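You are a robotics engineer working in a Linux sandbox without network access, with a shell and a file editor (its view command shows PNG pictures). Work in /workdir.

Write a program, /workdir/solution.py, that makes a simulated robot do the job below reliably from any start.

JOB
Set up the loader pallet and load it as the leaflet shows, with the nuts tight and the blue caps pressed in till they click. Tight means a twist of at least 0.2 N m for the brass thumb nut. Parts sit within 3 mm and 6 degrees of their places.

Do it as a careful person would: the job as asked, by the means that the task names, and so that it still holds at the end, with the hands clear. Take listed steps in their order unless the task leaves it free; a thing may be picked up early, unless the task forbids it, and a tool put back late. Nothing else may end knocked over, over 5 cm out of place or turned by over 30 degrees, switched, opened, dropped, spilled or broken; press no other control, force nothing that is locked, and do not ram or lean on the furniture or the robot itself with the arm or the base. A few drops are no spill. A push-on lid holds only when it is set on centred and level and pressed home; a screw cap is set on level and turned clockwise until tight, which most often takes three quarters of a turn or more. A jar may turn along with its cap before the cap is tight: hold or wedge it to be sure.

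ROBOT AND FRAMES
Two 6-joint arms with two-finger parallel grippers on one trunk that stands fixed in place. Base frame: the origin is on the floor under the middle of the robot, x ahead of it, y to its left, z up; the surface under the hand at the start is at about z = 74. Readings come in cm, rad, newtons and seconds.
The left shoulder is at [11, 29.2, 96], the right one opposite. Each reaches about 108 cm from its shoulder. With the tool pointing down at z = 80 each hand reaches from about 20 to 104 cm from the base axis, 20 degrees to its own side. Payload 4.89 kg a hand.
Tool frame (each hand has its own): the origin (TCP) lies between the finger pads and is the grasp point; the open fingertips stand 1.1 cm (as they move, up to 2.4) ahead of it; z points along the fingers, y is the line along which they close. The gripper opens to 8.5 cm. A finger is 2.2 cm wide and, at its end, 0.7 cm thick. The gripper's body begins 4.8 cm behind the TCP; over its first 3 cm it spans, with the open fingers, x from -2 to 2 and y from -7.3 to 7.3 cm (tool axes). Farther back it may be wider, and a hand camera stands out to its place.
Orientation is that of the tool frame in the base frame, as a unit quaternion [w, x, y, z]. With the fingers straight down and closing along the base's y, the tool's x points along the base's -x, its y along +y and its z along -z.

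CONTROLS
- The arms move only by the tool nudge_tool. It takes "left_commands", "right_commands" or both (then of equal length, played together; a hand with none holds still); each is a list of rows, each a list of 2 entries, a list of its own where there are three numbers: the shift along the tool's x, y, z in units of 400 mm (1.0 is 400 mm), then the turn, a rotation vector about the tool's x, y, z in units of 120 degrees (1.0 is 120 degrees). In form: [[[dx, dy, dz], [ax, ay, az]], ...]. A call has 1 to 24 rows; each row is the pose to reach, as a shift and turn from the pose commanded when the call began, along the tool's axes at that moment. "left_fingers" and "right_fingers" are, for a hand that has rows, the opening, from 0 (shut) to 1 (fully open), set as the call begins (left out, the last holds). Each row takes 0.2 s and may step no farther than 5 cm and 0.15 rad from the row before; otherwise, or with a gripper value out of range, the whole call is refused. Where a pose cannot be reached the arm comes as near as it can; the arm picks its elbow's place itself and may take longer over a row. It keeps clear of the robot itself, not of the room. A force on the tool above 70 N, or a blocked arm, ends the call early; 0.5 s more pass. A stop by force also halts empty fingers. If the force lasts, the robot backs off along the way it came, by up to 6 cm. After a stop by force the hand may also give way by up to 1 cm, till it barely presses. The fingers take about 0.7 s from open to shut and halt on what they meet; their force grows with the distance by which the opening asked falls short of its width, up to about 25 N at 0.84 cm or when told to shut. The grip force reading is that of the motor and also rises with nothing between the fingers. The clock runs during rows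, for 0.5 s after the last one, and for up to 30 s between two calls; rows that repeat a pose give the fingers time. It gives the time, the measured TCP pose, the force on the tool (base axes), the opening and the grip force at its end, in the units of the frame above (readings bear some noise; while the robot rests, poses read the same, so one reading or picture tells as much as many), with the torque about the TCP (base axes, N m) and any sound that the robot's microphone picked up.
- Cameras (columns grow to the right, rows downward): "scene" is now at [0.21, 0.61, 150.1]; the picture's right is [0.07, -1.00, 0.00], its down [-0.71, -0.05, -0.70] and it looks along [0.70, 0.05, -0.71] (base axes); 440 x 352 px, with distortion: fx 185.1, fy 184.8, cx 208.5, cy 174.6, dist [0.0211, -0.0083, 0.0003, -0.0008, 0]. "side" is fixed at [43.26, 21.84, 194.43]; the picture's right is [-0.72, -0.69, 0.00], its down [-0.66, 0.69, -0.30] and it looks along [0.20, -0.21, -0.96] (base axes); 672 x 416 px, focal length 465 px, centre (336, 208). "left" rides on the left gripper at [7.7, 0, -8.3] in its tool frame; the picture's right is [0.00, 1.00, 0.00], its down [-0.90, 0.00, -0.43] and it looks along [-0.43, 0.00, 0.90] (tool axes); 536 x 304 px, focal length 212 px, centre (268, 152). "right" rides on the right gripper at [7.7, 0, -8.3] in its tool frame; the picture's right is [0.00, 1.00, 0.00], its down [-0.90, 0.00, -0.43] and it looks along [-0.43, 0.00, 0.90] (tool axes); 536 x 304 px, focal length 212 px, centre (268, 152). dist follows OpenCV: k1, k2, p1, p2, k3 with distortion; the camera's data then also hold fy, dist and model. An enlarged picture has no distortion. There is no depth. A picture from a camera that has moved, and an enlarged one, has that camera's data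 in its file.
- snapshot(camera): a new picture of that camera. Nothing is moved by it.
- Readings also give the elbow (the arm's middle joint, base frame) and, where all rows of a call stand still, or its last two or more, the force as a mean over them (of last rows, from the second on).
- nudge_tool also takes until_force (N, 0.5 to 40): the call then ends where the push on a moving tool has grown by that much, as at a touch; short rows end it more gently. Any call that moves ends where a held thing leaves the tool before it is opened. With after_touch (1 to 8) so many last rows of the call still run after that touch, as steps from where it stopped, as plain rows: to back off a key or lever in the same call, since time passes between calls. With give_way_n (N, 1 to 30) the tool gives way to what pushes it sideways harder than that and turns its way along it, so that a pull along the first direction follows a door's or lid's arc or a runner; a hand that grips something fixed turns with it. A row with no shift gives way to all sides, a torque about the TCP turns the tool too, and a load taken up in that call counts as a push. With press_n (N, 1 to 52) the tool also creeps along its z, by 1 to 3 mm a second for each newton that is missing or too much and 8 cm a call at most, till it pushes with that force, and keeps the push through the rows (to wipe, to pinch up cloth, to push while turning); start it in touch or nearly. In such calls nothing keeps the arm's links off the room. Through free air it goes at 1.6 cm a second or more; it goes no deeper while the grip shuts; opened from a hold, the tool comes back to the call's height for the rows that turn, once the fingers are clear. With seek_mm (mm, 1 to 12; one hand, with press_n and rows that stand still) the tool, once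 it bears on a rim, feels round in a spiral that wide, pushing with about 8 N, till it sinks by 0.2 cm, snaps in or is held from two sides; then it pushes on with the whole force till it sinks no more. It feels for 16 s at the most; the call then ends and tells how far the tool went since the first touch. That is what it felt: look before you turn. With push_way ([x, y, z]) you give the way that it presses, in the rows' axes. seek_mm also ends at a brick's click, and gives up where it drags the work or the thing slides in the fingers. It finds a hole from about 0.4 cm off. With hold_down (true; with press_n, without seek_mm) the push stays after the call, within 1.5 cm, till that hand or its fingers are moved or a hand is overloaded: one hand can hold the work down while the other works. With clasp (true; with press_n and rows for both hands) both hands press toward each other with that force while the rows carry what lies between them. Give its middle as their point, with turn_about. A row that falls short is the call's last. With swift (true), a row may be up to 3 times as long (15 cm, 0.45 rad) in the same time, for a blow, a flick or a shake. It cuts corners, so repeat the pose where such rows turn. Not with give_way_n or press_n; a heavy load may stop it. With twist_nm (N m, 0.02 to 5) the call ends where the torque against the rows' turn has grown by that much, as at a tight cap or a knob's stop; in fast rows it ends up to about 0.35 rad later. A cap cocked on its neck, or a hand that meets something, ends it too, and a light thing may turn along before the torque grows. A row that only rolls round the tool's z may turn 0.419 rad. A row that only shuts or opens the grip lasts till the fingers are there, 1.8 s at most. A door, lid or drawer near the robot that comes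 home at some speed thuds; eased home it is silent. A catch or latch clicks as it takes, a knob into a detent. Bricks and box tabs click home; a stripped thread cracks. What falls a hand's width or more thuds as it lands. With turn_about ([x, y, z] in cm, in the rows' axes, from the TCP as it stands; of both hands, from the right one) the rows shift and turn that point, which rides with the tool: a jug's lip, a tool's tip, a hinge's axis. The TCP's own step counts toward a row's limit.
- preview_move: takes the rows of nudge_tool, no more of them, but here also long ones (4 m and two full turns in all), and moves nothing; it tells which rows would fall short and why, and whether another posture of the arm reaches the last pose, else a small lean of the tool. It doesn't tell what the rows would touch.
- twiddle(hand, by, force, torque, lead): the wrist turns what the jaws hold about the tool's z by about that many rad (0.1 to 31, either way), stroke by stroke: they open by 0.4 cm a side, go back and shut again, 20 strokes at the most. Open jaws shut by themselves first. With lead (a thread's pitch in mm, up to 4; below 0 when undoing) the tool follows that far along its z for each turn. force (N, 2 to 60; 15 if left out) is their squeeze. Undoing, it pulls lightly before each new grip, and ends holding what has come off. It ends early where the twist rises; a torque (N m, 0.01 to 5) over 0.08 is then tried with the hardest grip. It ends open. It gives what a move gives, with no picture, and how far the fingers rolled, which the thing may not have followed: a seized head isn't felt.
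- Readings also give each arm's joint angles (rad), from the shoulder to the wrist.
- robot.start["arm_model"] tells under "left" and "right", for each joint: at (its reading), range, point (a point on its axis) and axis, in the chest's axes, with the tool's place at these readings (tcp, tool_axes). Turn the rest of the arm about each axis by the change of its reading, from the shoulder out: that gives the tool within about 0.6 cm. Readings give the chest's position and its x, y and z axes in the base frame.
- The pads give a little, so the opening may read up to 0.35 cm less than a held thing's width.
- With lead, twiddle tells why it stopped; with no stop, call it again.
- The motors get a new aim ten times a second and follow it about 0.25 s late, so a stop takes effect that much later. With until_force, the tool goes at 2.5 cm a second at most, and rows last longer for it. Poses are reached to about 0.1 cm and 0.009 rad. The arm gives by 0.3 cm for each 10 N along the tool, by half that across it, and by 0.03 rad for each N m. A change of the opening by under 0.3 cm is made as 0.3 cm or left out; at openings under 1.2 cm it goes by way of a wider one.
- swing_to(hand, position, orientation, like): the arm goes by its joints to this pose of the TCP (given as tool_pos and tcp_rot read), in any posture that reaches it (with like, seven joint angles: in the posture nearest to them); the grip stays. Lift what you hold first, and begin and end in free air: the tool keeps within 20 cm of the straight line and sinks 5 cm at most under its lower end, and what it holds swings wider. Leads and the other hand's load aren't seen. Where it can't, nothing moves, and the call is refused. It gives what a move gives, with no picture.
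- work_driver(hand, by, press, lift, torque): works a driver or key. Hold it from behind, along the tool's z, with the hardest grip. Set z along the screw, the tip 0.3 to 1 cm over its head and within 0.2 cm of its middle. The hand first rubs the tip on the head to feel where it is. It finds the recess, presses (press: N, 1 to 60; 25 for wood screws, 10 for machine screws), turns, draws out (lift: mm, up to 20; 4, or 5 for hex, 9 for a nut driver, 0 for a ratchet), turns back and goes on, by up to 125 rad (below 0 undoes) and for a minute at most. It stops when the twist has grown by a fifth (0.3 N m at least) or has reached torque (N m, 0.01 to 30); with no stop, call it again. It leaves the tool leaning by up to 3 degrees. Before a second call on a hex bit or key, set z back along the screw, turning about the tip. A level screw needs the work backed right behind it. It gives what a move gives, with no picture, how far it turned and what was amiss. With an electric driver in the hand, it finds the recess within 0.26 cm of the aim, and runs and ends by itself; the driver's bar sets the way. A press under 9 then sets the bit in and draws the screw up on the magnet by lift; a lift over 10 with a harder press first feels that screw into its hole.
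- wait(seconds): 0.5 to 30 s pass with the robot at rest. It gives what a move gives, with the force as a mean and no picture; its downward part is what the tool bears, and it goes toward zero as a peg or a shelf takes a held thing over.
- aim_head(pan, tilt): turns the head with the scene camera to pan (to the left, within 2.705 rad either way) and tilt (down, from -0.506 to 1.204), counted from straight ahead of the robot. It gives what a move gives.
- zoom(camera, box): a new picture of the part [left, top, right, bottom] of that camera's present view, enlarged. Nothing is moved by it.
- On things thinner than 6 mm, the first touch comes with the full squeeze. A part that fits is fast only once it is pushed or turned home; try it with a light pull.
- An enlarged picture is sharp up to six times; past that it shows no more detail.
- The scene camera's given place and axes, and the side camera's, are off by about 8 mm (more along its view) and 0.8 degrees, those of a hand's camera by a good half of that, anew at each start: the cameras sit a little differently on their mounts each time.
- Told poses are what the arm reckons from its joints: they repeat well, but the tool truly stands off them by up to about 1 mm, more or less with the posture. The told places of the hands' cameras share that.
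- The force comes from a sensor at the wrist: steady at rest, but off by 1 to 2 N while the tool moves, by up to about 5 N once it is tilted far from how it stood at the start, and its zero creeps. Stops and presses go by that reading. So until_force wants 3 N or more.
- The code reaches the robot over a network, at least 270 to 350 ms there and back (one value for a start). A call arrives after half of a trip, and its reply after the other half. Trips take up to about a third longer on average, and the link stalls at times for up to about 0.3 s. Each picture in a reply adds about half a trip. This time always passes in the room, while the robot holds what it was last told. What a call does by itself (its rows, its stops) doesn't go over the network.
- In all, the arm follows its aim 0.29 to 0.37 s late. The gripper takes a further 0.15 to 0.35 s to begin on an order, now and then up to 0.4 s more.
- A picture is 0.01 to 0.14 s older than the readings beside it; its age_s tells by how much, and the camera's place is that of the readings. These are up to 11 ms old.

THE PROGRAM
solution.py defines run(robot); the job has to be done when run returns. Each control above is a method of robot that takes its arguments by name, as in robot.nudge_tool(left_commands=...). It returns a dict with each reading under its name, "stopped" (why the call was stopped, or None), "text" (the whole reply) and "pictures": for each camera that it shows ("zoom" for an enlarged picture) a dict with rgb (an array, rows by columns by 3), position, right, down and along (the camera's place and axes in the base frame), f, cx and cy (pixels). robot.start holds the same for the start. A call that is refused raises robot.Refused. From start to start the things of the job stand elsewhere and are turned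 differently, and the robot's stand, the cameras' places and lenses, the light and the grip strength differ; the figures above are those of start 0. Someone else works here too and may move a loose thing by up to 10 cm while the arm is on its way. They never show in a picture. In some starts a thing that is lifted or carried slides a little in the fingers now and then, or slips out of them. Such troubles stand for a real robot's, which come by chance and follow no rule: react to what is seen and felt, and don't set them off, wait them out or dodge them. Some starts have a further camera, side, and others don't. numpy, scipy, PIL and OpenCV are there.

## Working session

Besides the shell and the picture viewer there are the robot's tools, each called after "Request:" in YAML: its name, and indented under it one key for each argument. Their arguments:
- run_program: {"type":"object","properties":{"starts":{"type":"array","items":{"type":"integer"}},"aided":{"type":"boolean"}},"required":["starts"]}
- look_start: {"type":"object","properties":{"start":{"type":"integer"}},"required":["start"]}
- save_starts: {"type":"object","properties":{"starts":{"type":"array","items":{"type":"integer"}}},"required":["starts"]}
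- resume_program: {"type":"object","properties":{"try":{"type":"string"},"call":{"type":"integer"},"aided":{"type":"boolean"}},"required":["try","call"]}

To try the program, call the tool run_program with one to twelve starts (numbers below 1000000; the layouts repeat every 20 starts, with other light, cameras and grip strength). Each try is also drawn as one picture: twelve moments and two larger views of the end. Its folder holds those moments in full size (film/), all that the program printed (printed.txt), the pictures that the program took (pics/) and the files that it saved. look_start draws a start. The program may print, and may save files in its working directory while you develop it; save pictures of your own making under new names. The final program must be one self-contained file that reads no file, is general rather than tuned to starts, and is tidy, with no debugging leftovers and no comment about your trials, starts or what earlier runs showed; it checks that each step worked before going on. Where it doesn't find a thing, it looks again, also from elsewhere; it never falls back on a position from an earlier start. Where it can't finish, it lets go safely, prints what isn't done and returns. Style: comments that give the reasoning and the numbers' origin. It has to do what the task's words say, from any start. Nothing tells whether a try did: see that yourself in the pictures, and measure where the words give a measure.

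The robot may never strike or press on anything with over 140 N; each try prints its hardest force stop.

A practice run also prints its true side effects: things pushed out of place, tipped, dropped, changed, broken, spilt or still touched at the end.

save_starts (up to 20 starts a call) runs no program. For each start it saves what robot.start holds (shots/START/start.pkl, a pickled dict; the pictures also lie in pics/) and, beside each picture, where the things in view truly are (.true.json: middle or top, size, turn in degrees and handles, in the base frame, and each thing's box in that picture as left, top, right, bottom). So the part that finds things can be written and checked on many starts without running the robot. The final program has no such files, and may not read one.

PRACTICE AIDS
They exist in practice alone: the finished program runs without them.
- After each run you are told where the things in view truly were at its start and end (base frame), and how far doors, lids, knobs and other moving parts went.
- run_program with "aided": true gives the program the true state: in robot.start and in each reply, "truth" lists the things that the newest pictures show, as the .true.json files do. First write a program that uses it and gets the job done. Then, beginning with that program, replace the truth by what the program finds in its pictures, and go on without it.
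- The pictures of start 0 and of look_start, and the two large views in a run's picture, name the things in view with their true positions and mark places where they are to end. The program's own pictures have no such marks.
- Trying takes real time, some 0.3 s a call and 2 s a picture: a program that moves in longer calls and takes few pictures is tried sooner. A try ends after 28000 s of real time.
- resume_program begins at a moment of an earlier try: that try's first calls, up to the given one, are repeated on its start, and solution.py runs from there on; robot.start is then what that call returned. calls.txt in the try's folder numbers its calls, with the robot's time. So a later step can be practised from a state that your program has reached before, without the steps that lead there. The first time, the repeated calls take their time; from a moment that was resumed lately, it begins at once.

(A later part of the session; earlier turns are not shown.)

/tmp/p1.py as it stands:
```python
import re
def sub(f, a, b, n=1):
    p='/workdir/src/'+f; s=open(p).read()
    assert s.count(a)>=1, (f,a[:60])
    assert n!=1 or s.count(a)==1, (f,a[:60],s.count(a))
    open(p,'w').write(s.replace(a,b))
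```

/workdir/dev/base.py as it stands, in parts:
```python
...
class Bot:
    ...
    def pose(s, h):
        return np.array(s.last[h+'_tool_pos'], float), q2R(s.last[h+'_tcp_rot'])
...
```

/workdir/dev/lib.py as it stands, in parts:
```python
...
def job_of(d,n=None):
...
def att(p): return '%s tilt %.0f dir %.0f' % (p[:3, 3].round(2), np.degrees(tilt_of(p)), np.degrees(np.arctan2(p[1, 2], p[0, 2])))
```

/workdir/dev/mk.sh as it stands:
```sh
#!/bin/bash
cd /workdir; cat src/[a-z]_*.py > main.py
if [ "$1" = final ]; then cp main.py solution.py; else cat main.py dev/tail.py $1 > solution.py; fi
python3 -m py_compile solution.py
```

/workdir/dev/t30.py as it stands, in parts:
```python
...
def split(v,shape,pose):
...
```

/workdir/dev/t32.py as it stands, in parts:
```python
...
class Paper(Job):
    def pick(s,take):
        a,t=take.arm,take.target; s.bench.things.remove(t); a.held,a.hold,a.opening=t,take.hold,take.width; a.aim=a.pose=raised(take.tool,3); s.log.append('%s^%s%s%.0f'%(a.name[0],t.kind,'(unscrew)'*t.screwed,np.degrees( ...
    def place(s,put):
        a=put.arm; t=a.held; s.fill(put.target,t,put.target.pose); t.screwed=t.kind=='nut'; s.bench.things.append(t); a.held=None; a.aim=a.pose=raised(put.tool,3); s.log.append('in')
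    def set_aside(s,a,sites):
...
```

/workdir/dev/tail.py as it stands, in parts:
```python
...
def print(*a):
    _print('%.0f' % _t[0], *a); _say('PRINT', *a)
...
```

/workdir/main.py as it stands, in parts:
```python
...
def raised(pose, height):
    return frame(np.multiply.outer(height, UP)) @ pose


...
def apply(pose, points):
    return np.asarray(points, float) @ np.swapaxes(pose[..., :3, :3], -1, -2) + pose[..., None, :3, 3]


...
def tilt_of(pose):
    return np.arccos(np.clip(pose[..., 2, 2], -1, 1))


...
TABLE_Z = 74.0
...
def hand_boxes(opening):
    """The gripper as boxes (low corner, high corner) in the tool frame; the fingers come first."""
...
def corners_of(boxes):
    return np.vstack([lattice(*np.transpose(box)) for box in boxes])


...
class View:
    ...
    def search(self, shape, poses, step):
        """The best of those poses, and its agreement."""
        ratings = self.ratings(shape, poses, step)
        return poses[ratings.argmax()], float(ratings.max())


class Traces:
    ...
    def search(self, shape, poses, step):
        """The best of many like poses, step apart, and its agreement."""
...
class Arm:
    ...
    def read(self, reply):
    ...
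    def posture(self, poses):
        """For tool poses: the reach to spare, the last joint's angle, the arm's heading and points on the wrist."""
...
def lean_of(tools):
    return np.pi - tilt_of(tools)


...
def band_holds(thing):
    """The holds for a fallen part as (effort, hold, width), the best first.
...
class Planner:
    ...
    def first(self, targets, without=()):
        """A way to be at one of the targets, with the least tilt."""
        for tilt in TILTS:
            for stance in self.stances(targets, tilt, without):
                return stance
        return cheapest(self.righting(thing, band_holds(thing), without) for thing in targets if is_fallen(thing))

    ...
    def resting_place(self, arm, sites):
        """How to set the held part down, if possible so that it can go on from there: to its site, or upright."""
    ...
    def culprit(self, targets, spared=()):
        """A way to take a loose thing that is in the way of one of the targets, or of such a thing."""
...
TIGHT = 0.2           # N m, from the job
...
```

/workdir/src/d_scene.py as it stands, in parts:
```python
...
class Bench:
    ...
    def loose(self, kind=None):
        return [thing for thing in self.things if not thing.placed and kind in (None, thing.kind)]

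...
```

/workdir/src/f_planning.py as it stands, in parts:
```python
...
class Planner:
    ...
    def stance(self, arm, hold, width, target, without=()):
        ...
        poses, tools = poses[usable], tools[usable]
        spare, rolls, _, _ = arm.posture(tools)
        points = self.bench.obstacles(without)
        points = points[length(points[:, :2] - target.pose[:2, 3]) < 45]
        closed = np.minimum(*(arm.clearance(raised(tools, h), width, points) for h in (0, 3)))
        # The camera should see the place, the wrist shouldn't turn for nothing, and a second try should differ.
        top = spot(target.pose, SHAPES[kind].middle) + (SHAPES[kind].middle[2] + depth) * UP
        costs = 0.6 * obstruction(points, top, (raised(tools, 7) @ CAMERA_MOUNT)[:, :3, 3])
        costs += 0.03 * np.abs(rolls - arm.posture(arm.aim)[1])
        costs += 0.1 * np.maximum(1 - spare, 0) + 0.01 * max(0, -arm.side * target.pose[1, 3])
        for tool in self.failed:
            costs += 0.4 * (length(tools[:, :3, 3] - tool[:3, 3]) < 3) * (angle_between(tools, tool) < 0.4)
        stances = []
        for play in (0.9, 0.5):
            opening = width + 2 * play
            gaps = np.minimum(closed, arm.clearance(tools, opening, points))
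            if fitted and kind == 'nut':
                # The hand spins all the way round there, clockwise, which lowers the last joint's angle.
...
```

```bash
cd /workdir/dev; sed -i "s/'(unscrew)'\*t.screwed/'(unscrew)'*s.bench.on_stud(t)/; s/t.screwed=False; //; s/t.screwed=t.kind=='nut'; //; /for t in B.things: t.screwed/d" t32.py; cat > t39.py <<'E'
from lib import *
for d,n,kind in (('020_start1',142,'blank'),('020_start2',107,'hub')):
    J=job_of(d,n); B,P=J.bench,J.planner; t=B.loose(kind)[0]; t0=time.time(); print(att(t.pose))
    sites=[s for s in J.sites if s.kind==kind and not s.thing]; log=[]
    for it in range(5):
        take=P.first([t]) or P.culprit([t])
        if not take: log.append('STUCK holds %d'%len(band_holds(t))); break
        a,u=take.arm,take.target; B.things.remove(u); a.held,a.hold,a.opening=u,take.hold,take.width; a.aim=a.pose=raised(take.tool,3)
        put=P.resting_place(a,sites)
        log.append('[%s %s w%.1f op %.1f lean %.0f tip %.2f -> %s]'%(a.name[0],u.kind,take.width,take.opening,np.degrees(lean_of(take.tool)),apply(take.tool,corners_of(hand_boxes(take.width)[:6]))[:,2].min()-TABLE_Z,put and 'tilt %.0f lean %.0f at %s'%(np.degrees(tilt_of(put.pose)),np.degrees(lean_of(put.tool)),put.pose[:2,3].round(0))))
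        if not put: break
        u.pose=put.pose; B.things.append(u); a.held=None; a.aim=a.pose=raised(put.tool,3)
        if u is t and tilt_of(t.pose)<0.6: break
    print(kind,'%.0fs'%(time.time()-t0),' '.join(log),flush=True)
E
(python3 t39.py > /tmp/o1 2>&1 &  python3 t22.py 020_start9 1 > /tmp/o2 2>&1; wait); cat /tmp/o1 /tmp/o2
```

```text
[67.29  3.73 79.02] tilt 90 dir 171
blank 5s [l blank w3.3 op 5.1 lean 34 tip 3.57 -> tilt 10 lean 63 at [65. 23.]]
[70.89  2.58 76.62] tilt 38 dir 134
hub 5s [l hub w3.2 op 5.0 lean 21 tip 5.43 -> tilt 0 lean 18 at [53. -9.]]
spacer 90 5s [l spacer w2.0 lean 14 tip 0.20 -> tilt 29 lean 49 at [ 75. -21.]]
nut 180 9s [l nut w2.7 lean 48 tip 0.29 -> tilt 105 lean 27 at [82. 14.]] [l nut w2.7 lean 21 tip 0.39 -> tilt 29 lean 56 at [ 75. -12.]]
nut 90 6s [l nut w2.7 lean 21 tip 0.31 -> tilt 29 lean 42 at [ 76. -23.]]
nut 110 3s [l nut w2.7 lean 41 tip 0.23 -> tilt 29 lean 41 at [ 76. -23.]]
cap 180 8s [r cap w3.0 lean 34 tip 0.35 -> tilt 105 lean 41 at [ 49. -44.]] [r cap w3.0 lean 41 tip 0.29 -> tilt 20 lean 44 at [ 77. -43.]]
cap 115 6s [r cap w3.0 lean 28 tip 0.32 -> tilt 90 lean 53 at [ 76. -43.]] [r cap w3.0 lean 21 tip 0.23 -> tilt 20 lean 50 at [ 51. -43.]]
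cap 68 2s [r cap w3.0 lean 34 tip 0.30 -> tilt 0 lean 34 at [79. 12.]]
cap 122 6s [r cap w3.0 lean 7 tip 0.66 -> tilt 66 lean 49 at [ 78. -43.]] [r cap w3.0 lean 28 tip 0.36 -> tilt 10 lean 29 at [79. 12.]]
hub 180 11s [r hub w6.6 lean 48 tip 2.76 -> tilt 90 lean 42 at [ 47. -48.]] [r hub w6.6 lean 48 tip 1.81 -> tilt 0 lean 42 at [ 82. -47.]]
hub 112 5s [r hub w6.6 lean 48 tip 1.70 -> tilt 20 lean 44 at [ 47. -45.]]
hub 70 3s [r hub w6.6 lean 34 tip 1.77 -> tilt 0 lean 36 at [ 48. -46.]]
blank 180 12s [l blank w6.7 lean 48 tip 2.74 -> tilt 90 lean 42 at [49. 41.]] [l blank w6.7 lean 41 tip 1.87 -> tilt 0 lean 49 at [79. 12.]]
blank 113 7s [l blank w6.7 lean 48 tip 1.76 -> tilt 10 lean 55 at [79. 11.]]
blank 70 5s [l blank w6.7 lean 34 tip 1.67 -> tilt 0 lean 36 at [ 76. -10.]]
marker 90 1s [r marker w2.4 lean 34 tip 0.40 -> tilt 10 lean 46 at [ 51. -43.]]
marker 78 1s [r marker w2.4 lean 28 tip 0.57 -> tilt 10 lean 41 at [ 51. -43.]]
```

```bash
cd /workdir; python3 - <<'E'
exec(open('/tmp/p1.py').read())
sub('f_planning.py','''        costs += 0.03 * np.abs(rolls - arm.posture(arm.aim)[1])
''','''        costs += 0.03 * np.abs(rolls - arm.posture(arm.aim)[1]) + lean_of(tools) - lean_of(tools).min()
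''')
E
dev/mk.sh; cd dev; python3 t39.py; python3 t32.py 1 020_start9 | cut -c1-400; cp -r ../src snap/022
```

```text
[67.29  3.73 79.02] tilt 90 dir 171
blank 5s [l blank w3.3 op 5.1 lean 34 tip 3.57 -> tilt 10 lean 46 at [65. 23.]]
[70.89  2.58 76.62] tilt 38 dir 134
hub 5s [l hub w3.2 op 5.0 lean 21 tip 5.43 -> tilt 0 lean 18 at [53. -9.]]
Traceback (most recent call last):
  File "/workdir/dev/t32.py", line 29, in <module>
    J.step([s for s in waiting if s.kind==waiting[0].kind])
    ~~~~~~^^^^^^^^^^^^^^^^^^^^^^^^^^^^^^^^^^^^^^^^^^^^^^^^^
  File "<string>", line 2255, in step
  File "/workdir/dev/t32.py", line 6, in pick
    a,t=take.arm,take.target; s.bench.things.remove(t); a.held,a.hold,a.opening=t,take.hold,take.width; a.aim=a.pose=raised(take.tool,3); s.log.append('%s^%s%s%.0f'%(a.name[0],t.kind,'(unscrew)'*s.bench.on_stud(t),np.degrees(lean_of(take.tool)))); t.failures=0
                                                                                                                                                                                       ~~~~~~~~~~~^~~~~~~~~~~~~~~~~~~
TypeError: can't multiply sequence by non-int of type 'numpy.bool'
```

```bash
cd /workdir/dev; sed -i "s/'(unscrew)'\*s.bench.on_stud(t)/'(unscrew)'*bool(s.bench.on_stud(t))/" t32.py; python3 t32.py 1 020_start9 | cut -c1-400; tail -3 ../solution.py | cut -c1-100
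```

```text
020_start9 nut 90 45s l^nut0 in l^nut0 in r^nut0 in recover l^nut(unscrew)0 aside[88. 23.] r^plate0 aside[ 44. -54.] r^nut21 aside[ 76. -42.] r^plate0 in l^nut0 in r^nut21 aside[ 50. -43.] r^nut0 in OK
020_start9 cap 115 19s r^cap0 in r^cap0 in recover r^nut(unscrew)0 aside[ 41. -16.] l^nut(unscrew)0 aside[67. 25.] l^plate0 aside[74. -8.] r^cap41 aside[ 49. -40.] l^plate0 in r^nut0 in l^nut0 in r^cap20 in OK
    except Exception: _print(_tb.format_exc()[-900:])
_wrap(Job, 'unscrew', lambda m, r, self, arm, nut, o: _say('UNSCREW', nut.pose[:3, 3]))
_wrap(Job, 'reopen', lambda m, r, self, things: _say('REOPEN', [s.kind for s in self.sites if not s.
```

Request:
run_program:
  starts: [40,41,42,43,44,45,46,47,48,49]

```text
start 40: the program ran to its end; ended at 2016 s after 758 calls; force stops 0; side effects: none; picture: runs/021_start40/film.png
truly, at the start (base frame, cm): plate spacer middle [62.2, 45.6, 74.8], turned 7.0 degrees; plate spacer middle [67.1, 23.7, 74.8], turned 174.0 degrees; plate spacer middle [96.5, 35.9, 74.8], turned 52.0 degrees; plate spacer middle [61.1, 35.8, 74.7], turned 92.0 degrees; pocket plate middle [63.8, 45.5, 76.0], turned -113.0 degrees; pocket plate middle [59.9, -21.7, 76.5], turned -80.0 degrees; cast blank middle [84.8, 24.3, 77.7], turned -99.0 degrees; finished hub middle [91.1, -24.2, 77.6], turned -26.0 degrees; cast blank middle [100.3, 27.2, 77.7], turned -14.0 degrees; finished hub middle [91.0, -34.0, 77.6], turned 81.0 degrees; cast blank middle [85.7, 42.0, 77.7], turned -91.0 degrees; finished hub middle [82.9, -44.1, 77.6], turned 92.0 degrees; yellow lot marker middle [63.0, -43.7, 76.9], turned 95.0 degrees; brass thumb nut middle [93.2, 40.3, 74.8], turned -87.0 degrees; brass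 thumb nut middle [63.9, 3.9, 74.8], turned 88.0 degrees; brass thumb nut middle [92.3, 52.8, 74.8], turned 81.0 degrees
truly, at the end (base frame, cm): plate spacer middle [74.6, -12.8, 75.9], turned -38.0 degrees; plate spacer middle [83.4, 14.8, 75.9], turned -171.0 degrees; plate spacer middle [74.6, 14.8, 75.9], turned 22.0 degrees; plate spacer middle [83.4, -12.8, 75.9], turned 69.0 degrees; pocket plate middle [74.6, 1.1, 77.8], turned -90.0 degrees; pocket plate middle [83.4, 0.9, 77.8], turned -90.0 degrees; cast blank middle [74.6, 1.1, 78.9], turned -114.0 degrees; finished hub middle [83.5, 0.8, 78.8], turned -3.0 degrees; cast blank middle [74.7, -6.9, 78.9], turned -33.0 degrees; finished hub middle [83.5, 8.9, 78.8], turned 123.0 degrees; cast blank middle [74.6, 9.1, 78.9], turned -119.0 degrees; finished hub middle [83.5, -7.1, 78.8], turned 122.0 degrees; yellow lot marker middle [79.0, -16.9, 78.1], turned -90.0 degrees; brass thumb nut middle [74.6, 14.8, 78.0], turned -78.0 degrees; brass thumb nut middle [83.4, -12.8, 78.0], turned 108.0 degrees; brass thumb nut middle [74.6, -12.8, 78.0], turned 43.0 degrees
600 a nut has left the fingers
787 a nut has left the fingers
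992 a nut has left the fingers
1612 a hub has left the fingers
1893 a marker has left the fingers
2016 done

start 41: the program ran to its end; ended at 1337 s after 534 calls; force stops 0; side effects: none; picture: runs/021_start41/film.png
truly, at the start (base frame, cm): plate spacer middle [62.3, 33.5, 74.8], turned 170.0 degrees; plate spacer middle [52.0, 41.7, 74.8], turned 26.0 degrees; plate spacer middle [89.6, 28.3, 74.8], turned 95.0 degrees; plate spacer middle [93.8, 24.5, 74.8], turned 110.0 degrees; pocket plate middle [48.6, 28.1, 75.9], turned 115.0 degrees; pocket plate middle [59.9, -9.1, 76.3], turned -156.0 degrees; cast blank middle [76.2, 19.2, 77.7], turned 132.0 degrees; finished hub middle [85.0, -56.1, 77.6], turned 174.0 degrees; cast blank middle [74.1, 31.2, 77.7], turned -116.0 degrees; finished hub middle [57.9, -34.3, 77.6], turned -32.0 degrees; cast blank middle [73.6, 45.7, 77.7], turned 41.0 degrees; finished hub middle [54.8, -47.2, 77.6], turned -62.0 degrees; yellow lot marker middle [72.0, -29.6, 76.9], turned 76.0 degrees; brass thumb nut middle [81.1, 10.7, 74.8], turned -158.0 degrees; brass thumb nut middle [63.9, 42.5, 74.8], turned 162.0 degrees; brass thumb nut middle [67.0, 22.5, 74.8], turned -101.0 degrees
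truly, at the end (base frame, cm): plate spacer middle [64.6, -17.8, 75.9], turned 141.0 degrees; plate spacer middle [73.4, -17.8, 75.9], turned -4.0 degrees; plate spacer middle [64.6, 9.8, 75.9], turned 80.0 degrees; plate spacer middle [73.4, 9.8, 75.9], turned 126.0 degrees; pocket plate middle [64.6, -4.0, 77.8], turned 90.0 degrees; pocket plate middle [73.3, -4.0, 77.8], turned 90.0 degrees; cast blank middle [64.6, -3.9, 78.9], turned 117.0 degrees; finished hub middle [73.4, -4.1, 78.8], turned -145.0 degrees; cast blank middle [64.6, -12.0, 78.9], turned -146.0 degrees; finished hub middle [73.4, 4.0, 78.8], turned -6.0 degrees; cast blank middle [64.6, 4.1, 78.9], turned 11.0 degrees; finished hub middle [73.5, -12.0, 78.8], turned -27.0 degrees; yellow lot marker middle [68.9, -21.9, 78.1], turned 90.0 degrees; brass thumb nut middle [73.4, -17.8, 78.0], turned -177.0 degrees; brass thumb nut middle [73.4, 9.8, 78.0], turned -97.0 degrees; brass thumb nut middle [64.6, -17.8, 78.0], turned -144.0 degrees
1337 done

start 42: the program ran to its end; ended at 1313 s after 545 calls; force stops 0; side effects: none; picture: runs/021_start42/film.png
truly, at the start (base frame, cm): plate spacer middle [71.0, 46.9, 74.8], turned -72.0 degrees; plate spacer middle [82.4, 14.4, 74.8], turned -22.0 degrees; plate spacer middle [87.1, 14.3, 74.8], turned 136.0 degrees; plate spacer middle [91.1, 23.7, 74.8], turned 89.0 degrees; pocket plate middle [52.8, 14.6, 76.1], turned -94.0 degrees; pocket plate middle [56.4, -27.0, 76.5], turned -85.0 degrees; cast blank middle [80.0, 21.2, 77.7], turned -95.0 degrees; finished hub middle [77.5, -30.0, 77.6], turned -54.0 degrees; cast blank middle [84.2, 48.2, 77.7], turned 42.0 degrees; finished hub middle [96.9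, -41.2, 77.6], turned -148.0 degrees; cast blank middle [70.8, 22.5, 77.7], turned -7.0 degrees; finished hub middle [80.3, -43.3, 77.6], turned 7.0 degrees; yellow lot marker middle [60.2, -48.9, 76.9], turned -1.0 degrees; brass thumb nut middle [51.3, -7.3, 74.8], turned -173.0 degrees; brass thumb nut middle [63.5, 39.2, 74.8], turned 153.0 degrees; brass thumb nut middle [66.2, 33.7, 74.8], turned 61.0 degrees
truly, at the end (base frame, cm): plate spacer middle [69.7, 9.8, 75.9], turned -102.0 degrees; plate spacer middle [78.4, -17.8, 75.9], turned -142.0 degrees; plate spacer middle [69.6, -17.8, 75.9], turned 106.0 degrees; plate spacer middle [78.5, 9.8, 75.9], turned 104.0 degrees; pocket plate middle [69.5, -4.0, 77.8], turned -90.0 degrees; pocket plate middle [78.4, -4.1, 77.8], turned -90.0 degrees; cast blank middle [69.6, -4.1, 78.9], turned -112.0 degrees; finished hub middle [78.5, -11.9, 78.8], turned -11.0 degrees; cast blank middle [69.7, 3.9, 78.9], turned 15.0 degrees; finished hub middle [78.5, 3.9, 78.8], turned -121.0 degrees; cast blank middle [69.6, -12.0, 78.9], turned -37.0 degrees; finished hub middle [78.4, -4.0, 78.8], turned 37.0 degrees; yellow lot marker middle [74.1, -21.9, 78.1], turned 90.0 degrees; brass thumb nut middle [78.4, -17.8, 78.0], turned 150.0 degrees; brass thumb nut middle [69.6, 9.8, 78.0], turned 108.0 degrees; brass thumb nut middle [78.4, 9.8, 78.0], turned 81.0 degrees
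949 a hub was missed by the fingers
1313 done

start 43: the program ran to its end; ended at 1367 s after 571 calls; force stops 0; side effects: none; picture: runs/021_start43/film.png
truly, at the start (base frame, cm): plate spacer middle [68.0, 17.9, 74.8], turned -39.0 degrees; plate spacer middle [55.1, 36.4, 74.8], turned -172.0 degrees; plate spacer middle [78.8, 42.0, 74.8], turned -46.0 degrees; plate spacer middle [76.4, 35.7, 74.8], turned -23.0 degrees; pocket plate middle [45.6, 11.6, 76.5], turned 80.0 degrees; pocket plate middle [47.7, -22.0, 76.5], turned -95.0 degrees; cast blank middle [47.5, 40.7, 77.7], turned 104.0 degrees; finished hub middle [75.8, -30.2, 77.6], turned -147.0 degrees; cast blank middle [70.4, 27.0, 77.7], turned -98.0 degrees; finished hub middle [78.4, -51.2, 77.6], turned 78.0 degrees; cast blank middle [59.4, 48.9, 77.7], turned -103.0 degrees; finished hub middle [52.3, -48.2, 77.6], turned -2.0 degrees; yellow lot marker middle [62.9, -46.7, 76.9], turned 180.0 degrees; brass thumb nut middle [73.8, 16.8, 74.8], turned 4.0 degrees; brass thumb nut middle [59.2, 29.3, 74.8], turned -104.0 degrees; brass thumb nut middle [59.5, 19.4, 74.8], turned 174.0 degrees
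truly, at the end (base frame, cm): plate spacer middle [68.4, -17.8, 75.9], turned -85.0 degrees; plate spacer middle [59.6, 9.8, 75.9], turned 173.0 degrees; plate spacer middle [59.6, -17.8, 75.9], turned -121.0 degrees; plate spacer middle [68.4, 9.8, 75.9], turned -22.0 degrees; pocket plate middle [59.6, -4.0, 77.8], turned 90.0 degrees; pocket plate middle [68.4, -4.1, 77.8], turned -90.0 degrees; cast blank middle [59.6, -11.9, 78.9], turned 60.0 degrees; finished hub middle [68.4, -4.1, 78.8], turned -130.0 degrees; cast blank middle [59.7, 4.1, 78.9], turned -113.0 degrees; finished hub middle [68.4, 4.0, 78.8], turned 127.0 degrees; cast blank middle [59.6, -4.0, 78.9], turned -148.0 degrees; finished hub middle [68.4, -12.0, 78.8], turned 52.0 degrees; yellow lot marker middle [64.0, -22.0, 78.1], turned -90.0 degrees; brass thumb nut middle [59.6, 9.8, 78.0], turned -28.0 degrees; brass thumb nut middle [68.4, -17.8, 78.0], turned -17.0 degrees; brass thumb nut middle [68.4, 9.8, 78.0], turned -68.0 degrees
1010 a hub was missed by the fingers
1367 done

start 44: the program ran to its end; ended at 1506 s after 594 calls; force stops 0; side effects: none; picture: runs/021_start44/film.png
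truly, at the start (base frame, cm): plate spacer middle [55.6, 23.3, 74.8], turned -165.0 degrees; plate spacer middle [69.5, 22.0, 74.8], turned 129.0 degrees; plate spacer middle [79.3, 23.0, 74.8], turned 103.0 degrees; plate spacer middle [75.8, 18.8, 74.8], turned -45.0 degrees; pocket plate middle [43.8, 9.7, 76.5], turned -101.0 degrees; pocket plate middle [45.8, -23.0, 76.5], turned -90.0 degrees; cast blank middle [48.2, 41.5, 77.7], turned 79.0 degrees; finished hub middle [79.2, -36.8, 77.6], turned -102.0 degrees; cast blank middle [69.6, 32.8, 77.7], turned 38.0 degrees; finished hub middle [44.8, -44.7, 77.6], turned 155.0 degrees; cast blank middle [62.1, 49.2, 77.7], turned -45.0 degrees; finished hub middle [54.2, -59.7, 77.6], turned 143.0 degrees; yellow lot marker middle [57.8, -33.4, 76.9], turned 89.0 degrees; brass thumb nut middle [62.9, 20.8, 74.8], turned 44.0 degrees; brass thumb nut middle [89.4, 23.7, 74.8], turned 92.0 degrees; brass thumb nut middle [43.3, 32.2, 74.8], turned 1.0 degrees
truly, at the end (base frame, cm): plate spacer middle [68.4, -17.8, 75.9], turned 180.0 degrees; plate spacer middle [59.6, 9.8, 75.9], turned 92.0 degrees; plate spacer middle [68.4, 9.7, 75.9], turned 118.0 degrees; plate spacer middle [59.6, -17.8, 75.9], turned -74.0 degrees; pocket plate middle [59.6, -4.1, 77.8], turned -90.0 degrees; pocket plate middle [68.4, -4.0, 77.8], turned -90.0 degrees; cast blank middle [59.5, -12.2, 78.9], turned 19.0 degrees; finished hub middle [68.3, -12.0, 78.8], turned -74.0 degrees; cast blank middle [59.6, 3.9, 78.9], turned 8.0 degrees; finished hub middle [68.4, -4.0, 78.8], turned -160.0 degrees; cast blank middle [59.7, -4.1, 78.9], turned -91.0 degrees; finished hub middle [68.4, 4.2, 78.8], turned -157.0 degrees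; yellow lot marker middle [64.0, -22.0, 78.1], turned 90.0 degrees; brass thumb nut middle [68.4, 9.8, 78.0], turned 86.0 degrees; brass thumb nut middle [59.6, -17.8, 78.0], turned 130.0 degrees; brass thumb nut middle [59.6, 9.8, 78.0], turned 89.0 degrees
214 a spacer was missed by the fingers
1153 a cap has left the fingers
1208 a cap has left the fingers
1505 done

start 45: the program ran to its end; ended at 1440 s after 584 calls; force stops 0; side effects: none; picture: runs/021_start45/film.png
truly, at the start (base frame, cm): plate spacer middle [77.7, 40.1, 74.8], turned -93.0 degrees; plate spacer middle [69.3, 24.9, 74.8], turned -111.0 degrees; plate spacer middle [90.6, 24.7, 74.8], turned 31.0 degrees; plate spacer middle [70.0, 34.8, 74.8], turned -122.0 degrees; pocket plate middle [60.5, 23.7, 76.5], turned -87.0 degrees; pocket plate middle [63.3, -12.8, 76.5], turned 99.0 degrees; cast blank middle [77.9, 24.2, 77.7], turned 86.0 degrees; finished hub middle [87.9, -32.1, 77.6], turned -23.0 degrees; cast blank middle [84.8, 36.3, 77.7], turned -81.0 degrees; finished hub middle [103.5, -37.8, 77.6], turned 164.0 degrees; cast blank middle [92.0, 17.0, 77.7], turned 10.0 degrees; finished hub middle [82.2, -48.1, 77.6], turned 153.0 degrees; yellow lot marker middle [82.8, -24.1, 76.9], turned 21.0 degrees; brass thumb nut middle [97.6, 37.4, 74.8], turned -72.0 degrees; brass thumb nut middle [101.6, 24.3, 74.8], turned 123.0 degrees; brass thumb nut middle [84.0, 48.4, 74.8], turned 94.0 degrees
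truly, at the end (base frame, cm): plate spacer middle [74.6, -12.8, 75.9], turned -108.0 degrees; plate spacer middle [83.4, 14.8, 75.9], turned -96.0 degrees; plate spacer middle [83.4, -12.8, 75.9], turned 31.0 degrees; plate spacer middle [74.6, 14.8, 75.9], turned -136.0 degrees; pocket plate middle [74.6, 1.0, 77.8], turned -90.0 degrees; pocket plate middle [83.5, 1.0, 77.8], turned 90.0 degrees; cast blank middle [74.6, 1.1, 78.9], turned 71.0 degrees; finished hub middle [83.5, 1.0, 78.8], turned 7.0 degrees; cast blank middle [74.6, -7.0, 78.9], turned -111.0 degrees; finished hub middle [83.4, 8.8, 78.8], turned -156.0 degrees; cast blank middle [74.6, 9.1, 78.9], turned -3.0 degrees; finished hub middle [83.5, -7.0, 78.8], turned -177.0 degrees; yellow lot marker middle [79.0, -16.8, 78.1], turned 89.0 degrees; brass thumb nut middle [83.4, 14.8, 78.0], turned -104.0 degrees; brass thumb nut middle [74.6, -12.8, 78.0], turned 79.0 degrees; brass thumb nut middle [74.6, 14.8, 78.0], turned 51.0 degrees
1440 done

start 46: the program ran to its end; ended at 1293 s after 529 calls; force stops 0; side effects: none; picture: runs/021_start46/film.png
truly, at the start (base frame, cm): plate spacer middle [73.3, 51.0, 74.8], turned -91.0 degrees; plate spacer middle [86.2, 19.0, 74.8], turned 50.0 degrees; plate spacer middle [68.1, 33.9, 74.8], turned -77.0 degrees; plate spacer middle [93.2, 24.1, 74.8], turned -18.0 degrees; pocket plate middle [58.6, 12.2, 76.5], turned -86.0 degrees; pocket plate middle [60.6, -20.9, 76.5], turned -94.0 degrees; cast blank middle [80.0, 37.1, 77.7], turned -107.0 degrees; finished hub middle [86.9, -31.1, 77.6], turned 2.0 degrees; cast blank middle [60.8, 36.2, 77.7], turned 111.0 degrees; finished hub middle [73.5,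 -31.4, 77.6], turned -73.0 degrees; cast blank middle [90.6, 36.3, 77.7], turned 32.0 degrees; finished hub middle [75.9, -56.7, 77.6], turned 26.0 degrees; yellow lot marker middle [66.7, -43.6, 76.9], turned -80.0 degrees; brass thumb nut middle [80.7, 19.5, 74.8], turned -97.0 degrees; brass thumb nut middle [73.7, 27.1, 74.8], turned 36.0 degrees; brass thumb nut middle [83.1, 27.2, 74.8], turned 58.0 degrees
truly, at the end (base frame, cm): plate spacer middle [74.6, 9.8, 75.9], turned -121.0 degrees; plate spacer middle [83.4, -17.8, 75.9], turned 22.0 degrees; plate spacer middle [74.6, -17.8, 75.9], turned -91.0 degrees; plate spacer middle [83.4, 9.8, 75.9], turned -2.0 degrees; pocket plate middle [74.6, -4.1, 77.8], turned -90.0 degrees; pocket plate middle [83.4, -4.0, 77.8], turned -90.0 degrees; cast blank middle [74.7, 3.9, 78.9], turned -139.0 degrees; finished hub middle [83.4, -12.0, 78.8], turned 17.0 degrees; cast blank middle [74.6, -4.1, 78.9], turned 80.0 degrees; finished hub middle [83.5, -3.9, 78.8], turned -58.0 degrees; cast blank middle [74.6, -12.1, 78.9], turned 0.0 degrees; finished hub middle [83.4, 4.1, 78.8], turned 71.0 degrees; yellow lot marker middle [79.0, -21.9, 78.1], turned -90.0 degrees; brass thumb nut middle [74.6, -17.8, 78.0], turned -15.0 degrees; brass thumb nut middle [83.4, -17.8, 78.0], turned -23.0 degrees; brass thumb nut middle [74.6, 9.8, 78.0], turned 140.0 degrees
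1293 done

start 47: the program ran to its end; ended at 1660 s after 666 calls; force stops 0; side effects: none; picture: runs/021_start47/film.png
truly, at the start (base frame, cm): plate spacer middle [89.5, 13.2, 74.8], turned 84.0 degrees; plate spacer middle [52.3, -12.9, 74.8], turned -40.0 degrees; plate spacer middle [89.5, 20.7, 74.8], turned 43.0 degrees; plate spacer middle [48.2, 25.8, 74.8], turned 159.0 degrees; pocket plate middle [49.0, 17.6, 76.6], turned 118.0 degrees; pocket plate middle [50.5, -32.3, 76.5], turned 102.0 degrees; cast blank middle [79.4, 34.4, 77.7], turned -173.0 degrees; finished hub middle [85.2, -45.3, 77.6], turned -31.0 degrees; cast blank middle [69.2, 18.2, 77.7], turned 19.0 degrees; finished hub middle [65.5, -56.0, 77.6], turned -107.0 degrees; cast blank middle [65.0, 35.9, 77.7], turned -178.0 degrees; finished hub middle [80.2, -59.8, 77.6], turned -73.0 degrees; yellow lot marker middle [71.1, -45.3, 76.9], turned 177.0 degrees; brass thumb nut middle [86.4, 3.1, 74.8], turned 131.0 degrees; brass thumb nut middle [59.9, 28.7, 74.8], turned 148.0 degrees; brass thumb nut middle [77.4, 12.0, 74.8], turned -78.0 degrees
truly, at the end (base frame, cm): plate spacer middle [64.6, -0.2, 75.9], turned -174.0 degrees; plate spacer middle [73.4, -27.8, 75.9], turned -70.0 degrees; plate spacer middle [73.4, -0.2, 75.9], turned 16.0 degrees; plate spacer middle [64.6, -27.8, 75.9], turned 99.0 degrees; pocket plate middle [73.4, -13.9, 77.8], turned 90.0 degrees; pocket plate middle [64.6, -13.9, 77.8], turned 90.0 degrees; cast blank middle [64.7, -14.1, 78.9], turned 142.0 degrees; finished hub middle [73.4, -21.9, 78.8], turned -12.0 degrees; cast blank middle [64.7, -21.8, 78.9], turned -9.0 degrees; finished hub middle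 [73.5, -6.0, 78.8], turned -57.0 degrees; cast blank middle [64.7, -6.0, 78.9], turned 150.0 degrees; finished hub middle [73.5, -13.9, 78.8], turned -14.0 degrees; yellow lot marker middle [69.1, -31.9, 78.1], turned 90.0 degrees; brass thumb nut middle [64.6, -0.2, 78.0], turned 174.0 degrees; brass thumb nut middle [73.4, -0.2, 78.0], turned -131.0 degrees; brass thumb nut middle [73.4, -27.8, 78.0], turned -126.0 degrees
214 a spacer has left the fingers
1108 a hub has left the fingers
1167 a hub was missed by the fingers
1202 a hub has left the fingers
1660 done

start 48: the program ran to its end; ended at 1336 s after 544 calls; force stops 0; side effects: none; picture: runs/021_start48/film.png
truly, at the start (base frame, cm): plate spacer middle [93.7, -4.2, 74.8], turned -137.0 degrees; plate spacer middle [82.0, 40.9, 74.8], turned 76.0 degrees; plate spacer middle [86.7, 42.2, 74.8], turned -10.0 degrees; plate spacer middle [90.8, 38.4, 74.8], turned 160.0 degrees; pocket plate middle [63.4, 22.1, 76.0], turned -82.0 degrees; pocket plate middle [64.7, -19.3, 76.5], turned 46.0 degrees; cast blank middle [90.3, 10.2, 77.7], turned 107.0 degrees; finished hub middle [85.7, -32.1, 77.6], turned 22.0 degrees; cast blank middle [93.1, 23.7, 77.7], turned 46.0 degrees; finished hub middle [89.8, -43.9, 77.6], turned 124.0 degrees; cast blank middle [79.0, 12.9, 77.7], turned -105.0 degrees; finished hub middle [80.8, -61.0, 77.6], turned -50.0 degrees; yellow lot marker middle [94.5, -54.4, 76.9], turned 159.0 degrees; brass thumb nut middle [81.0, 36.4, 74.8], turned 33.0 degrees; brass thumb nut middle [54.0, -7.1, 74.8], turned 115.0 degrees; brass thumb nut middle [82.1, 22.7, 74.8], turned -159.0 degrees
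truly, at the end (base frame, cm): plate spacer middle [83.4, -22.8, 75.9], turned -153.0 degrees; plate spacer middle [74.6, -22.8, 75.9], turned 46.0 degrees; plate spacer middle [83.4, 4.8, 75.9], turned -10.0 degrees; plate spacer middle [74.5, 4.8, 75.9], turned 130.0 degrees; pocket plate middle [83.5, -8.9, 77.8], turned 90.0 degrees; pocket plate middle [74.6, -8.9, 77.8], turned 90.0 degrees; cast blank middle [74.7, -9.0, 78.9], turned 89.0 degrees; finished hub middle [83.4, -16.9, 78.8], turned 34.0 degrees; cast blank middle [74.7, -1.0, 78.9], turned 28.0 degrees; finished hub middle [83.5, -8.9, 78.8], turned 150.0 degrees; cast blank middle [74.6, -17.0, 78.9], turned -132.0 degrees; finished hub middle [83.5, -0.9, 78.8], turned -4.0 degrees; yellow lot marker middle [79.0, -26.9, 78.1], turned 90.0 degrees; brass thumb nut middle [74.6, -22.8, 78.0], turned -33.0 degrees; brass thumb nut middle [83.4, -22.8, 78.0], turned 83.0 degrees; brass thumb nut middle [83.4, 4.8, 78.0], turned -120.0 degrees
1336 done

start 49: the program ran to its end; ended at 1275 s after 528 calls; force stops 0; side effects: none; picture: runs/021_start49/film.png
truly, at the start (base frame, cm): plate spacer middle [38.9, -6.8, 74.8], turned 0.0 degrees; plate spacer middle [59.5, 11.8, 74.8], turned 93.0 degrees; plate spacer middle [41.9, 39.4, 74.8], turned 163.0 degrees; plate spacer middle [51.8, 31.3, 74.8], turned 55.0 degrees; pocket plate middle [44.1, 12.1, 76.4], turned -83.0 degrees; pocket plate middle [46.5, -21.0, 76.5], turned 89.0 degrees; cast blank middle [68.6, 12.9, 77.7], turned 88.0 degrees; finished hub middle [71.0, -32.2, 77.6], turned 34.0 degrees; cast blank middle [55.7, 23.2, 77.7], turned 83.0 degrees; finished hub middle [60.3, -47.2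, 77.6], turned 15.0 degrees; cast blank middle [66.0, 41.1, 77.7], turned 172.0 degrees; finished hub middle [54.5, -65.3, 77.6], turned 12.0 degrees; yellow lot marker middle [38.5, -40.0, 76.9], turned -6.0 degrees; brass thumb nut middle [53.5, 14.1, 74.8], turned 140.0 degrees; brass thumb nut middle [74.3, 4.5, 74.8], turned -81.0 degrees; brass thumb nut middle [78.4, 20.8, 74.8], turned 125.0 degrees
truly, at the end (base frame, cm): plate spacer middle [63.4, -22.8, 75.9], turned -30.0 degrees; plate spacer middle [54.6, -22.8, 75.9], turned 63.0 degrees; plate spacer middle [54.6, 4.8, 75.9], turned 103.0 degrees; plate spacer middle [63.4, 4.8, 75.9], turned 25.0 degrees; pocket plate middle [54.6, -8.9, 77.8], turned -90.0 degrees; pocket plate middle [63.5, -9.0, 77.8], turned 90.0 degrees; cast blank middle [54.6, -0.9, 78.9], turned 75.0 degrees; finished hub middle [63.5, -17.0, 78.8], turned 46.0 degrees; cast blank middle [54.6, -8.9, 78.9], turned 56.0 degrees; finished hub middle [63.6, -1.1, 78.8], turned 59.0 degrees; cast blank middle [54.6, -16.9, 78.9], turned 125.0 degrees; finished hub middle [63.5, -9.0, 78.8], turned 74.0 degrees; yellow lot marker middle [59.1, -26.9, 78.1], turned 90.0 degrees; brass thumb nut middle [54.6, 4.8, 78.0], turned -137.0 degrees; brass thumb nut middle [63.4, -22.8, 78.0], turned -118.0 degrees; brass thumb nut middle [63.4, 4.8, 78.0], turned 160.0 degrees
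1275 done
```

```bash
cd /workdir; ls runs/021_start40/film; for s in 40 41 42 43 44 45 46 47 48 49; do echo -n "$s twists: "; python3 - <<E
import re
L=open('runs/021_start$s/moves.txt').read().split('\n')
out=[];cur=[];zero=0
for l in L:
    m=re.search(r'Mz (\S+)',l)
    if 'wind_back<tighten' in l and m: zero=float(m[1]); cur=[]
    elif 'screw<tighten' in l and m: cur.append(float(m[1])-zero)
    elif '# TIGHT' in l: out.append('%.2f%s'%(max(cur),'' if 'True' in l else '!'))
print(' '.join(out),'| clicks',sum('press<click_in' in l and ('snap' in l or 'click' in l.split('Mz')[1]) for l in L),'of presses',sum('press<click_in' in l for l in L), '| thuds', sum('thud' in l for l in L))
E
done; grep -h 'press<click_in' runs/021_start40/moves.txt | cut -c1-330
```

```text
00_0s.png
01_63s.png
02_110s.png
03_190s.png
04_307s.png
05_486s.png
06_667s.png
07_919s.png
08_1135s.png
09_1404s.png
10_1638s.png
11_2016s.png
40 twists: 0.29 0.31 0.34 0.27 | clicks 3 of presses 3 | thuds 1
41 twists: 0.34 0.36 0.33 0.32 | clicks 3 of presses 3 | thuds 0
42 twists: 0.35 0.28 0.30 0.33 | clicks 3 of presses 3 | thuds 0
43 twists: 0.28 0.26 0.28 0.26 | clicks 3 of presses 3 | thuds 0
44 twists: 0.34 0.32 0.32 0.32 | clicks 3 of presses 3 | thuds 2
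45 twists: 0.28 0.32 0.33 0.27 | clicks 3 of presses 3 | thuds 0
46 twists: 0.35 0.36 0.36 0.34 | clicks 3 of presses 3 | thuds 0
47 twists: 0.33 0.36 0.32 0.32 | clicks 3 of presses 3 | thuds 0
48 twists: 0.32 0.31 0.33 0.31 | clicks 3 of presses 3 | thuds 0
49 twists: 0.30 0.34 0.33 0.35 | clicks 3 of presses 3 | thuds 0
1682.7 r press<click_in<place rows 8 op None {'press_n': 28} -> [83.56, -7.02, 85.22] err [-0.03, 0.08, -0.02] roll 1.25 lean 0 F [-9.6, -1.6, 28.2] Mz 0.01 w 1.40  heard: snap
1731.5 r press<click_in<place rows 8 op None {'press_n': 28} -> [83.54, 0.84, 85.25] err [0.04, 0.04, -0.31] roll 1.23 lean 1 F [2.4, -0.2, 27.4] Mz 0.05 w 1.36  heard: snap
1764.5 r press<click_in<place rows 8 op None {'press_n': 28} -> [83.45, 8.65, 85.31] err [-0.0, 0.08, -0.08] roll 0.94 lean 9 F [-5.4, 1.0, 28.2] Mz 0.03 w 1.40  heard: snap
```

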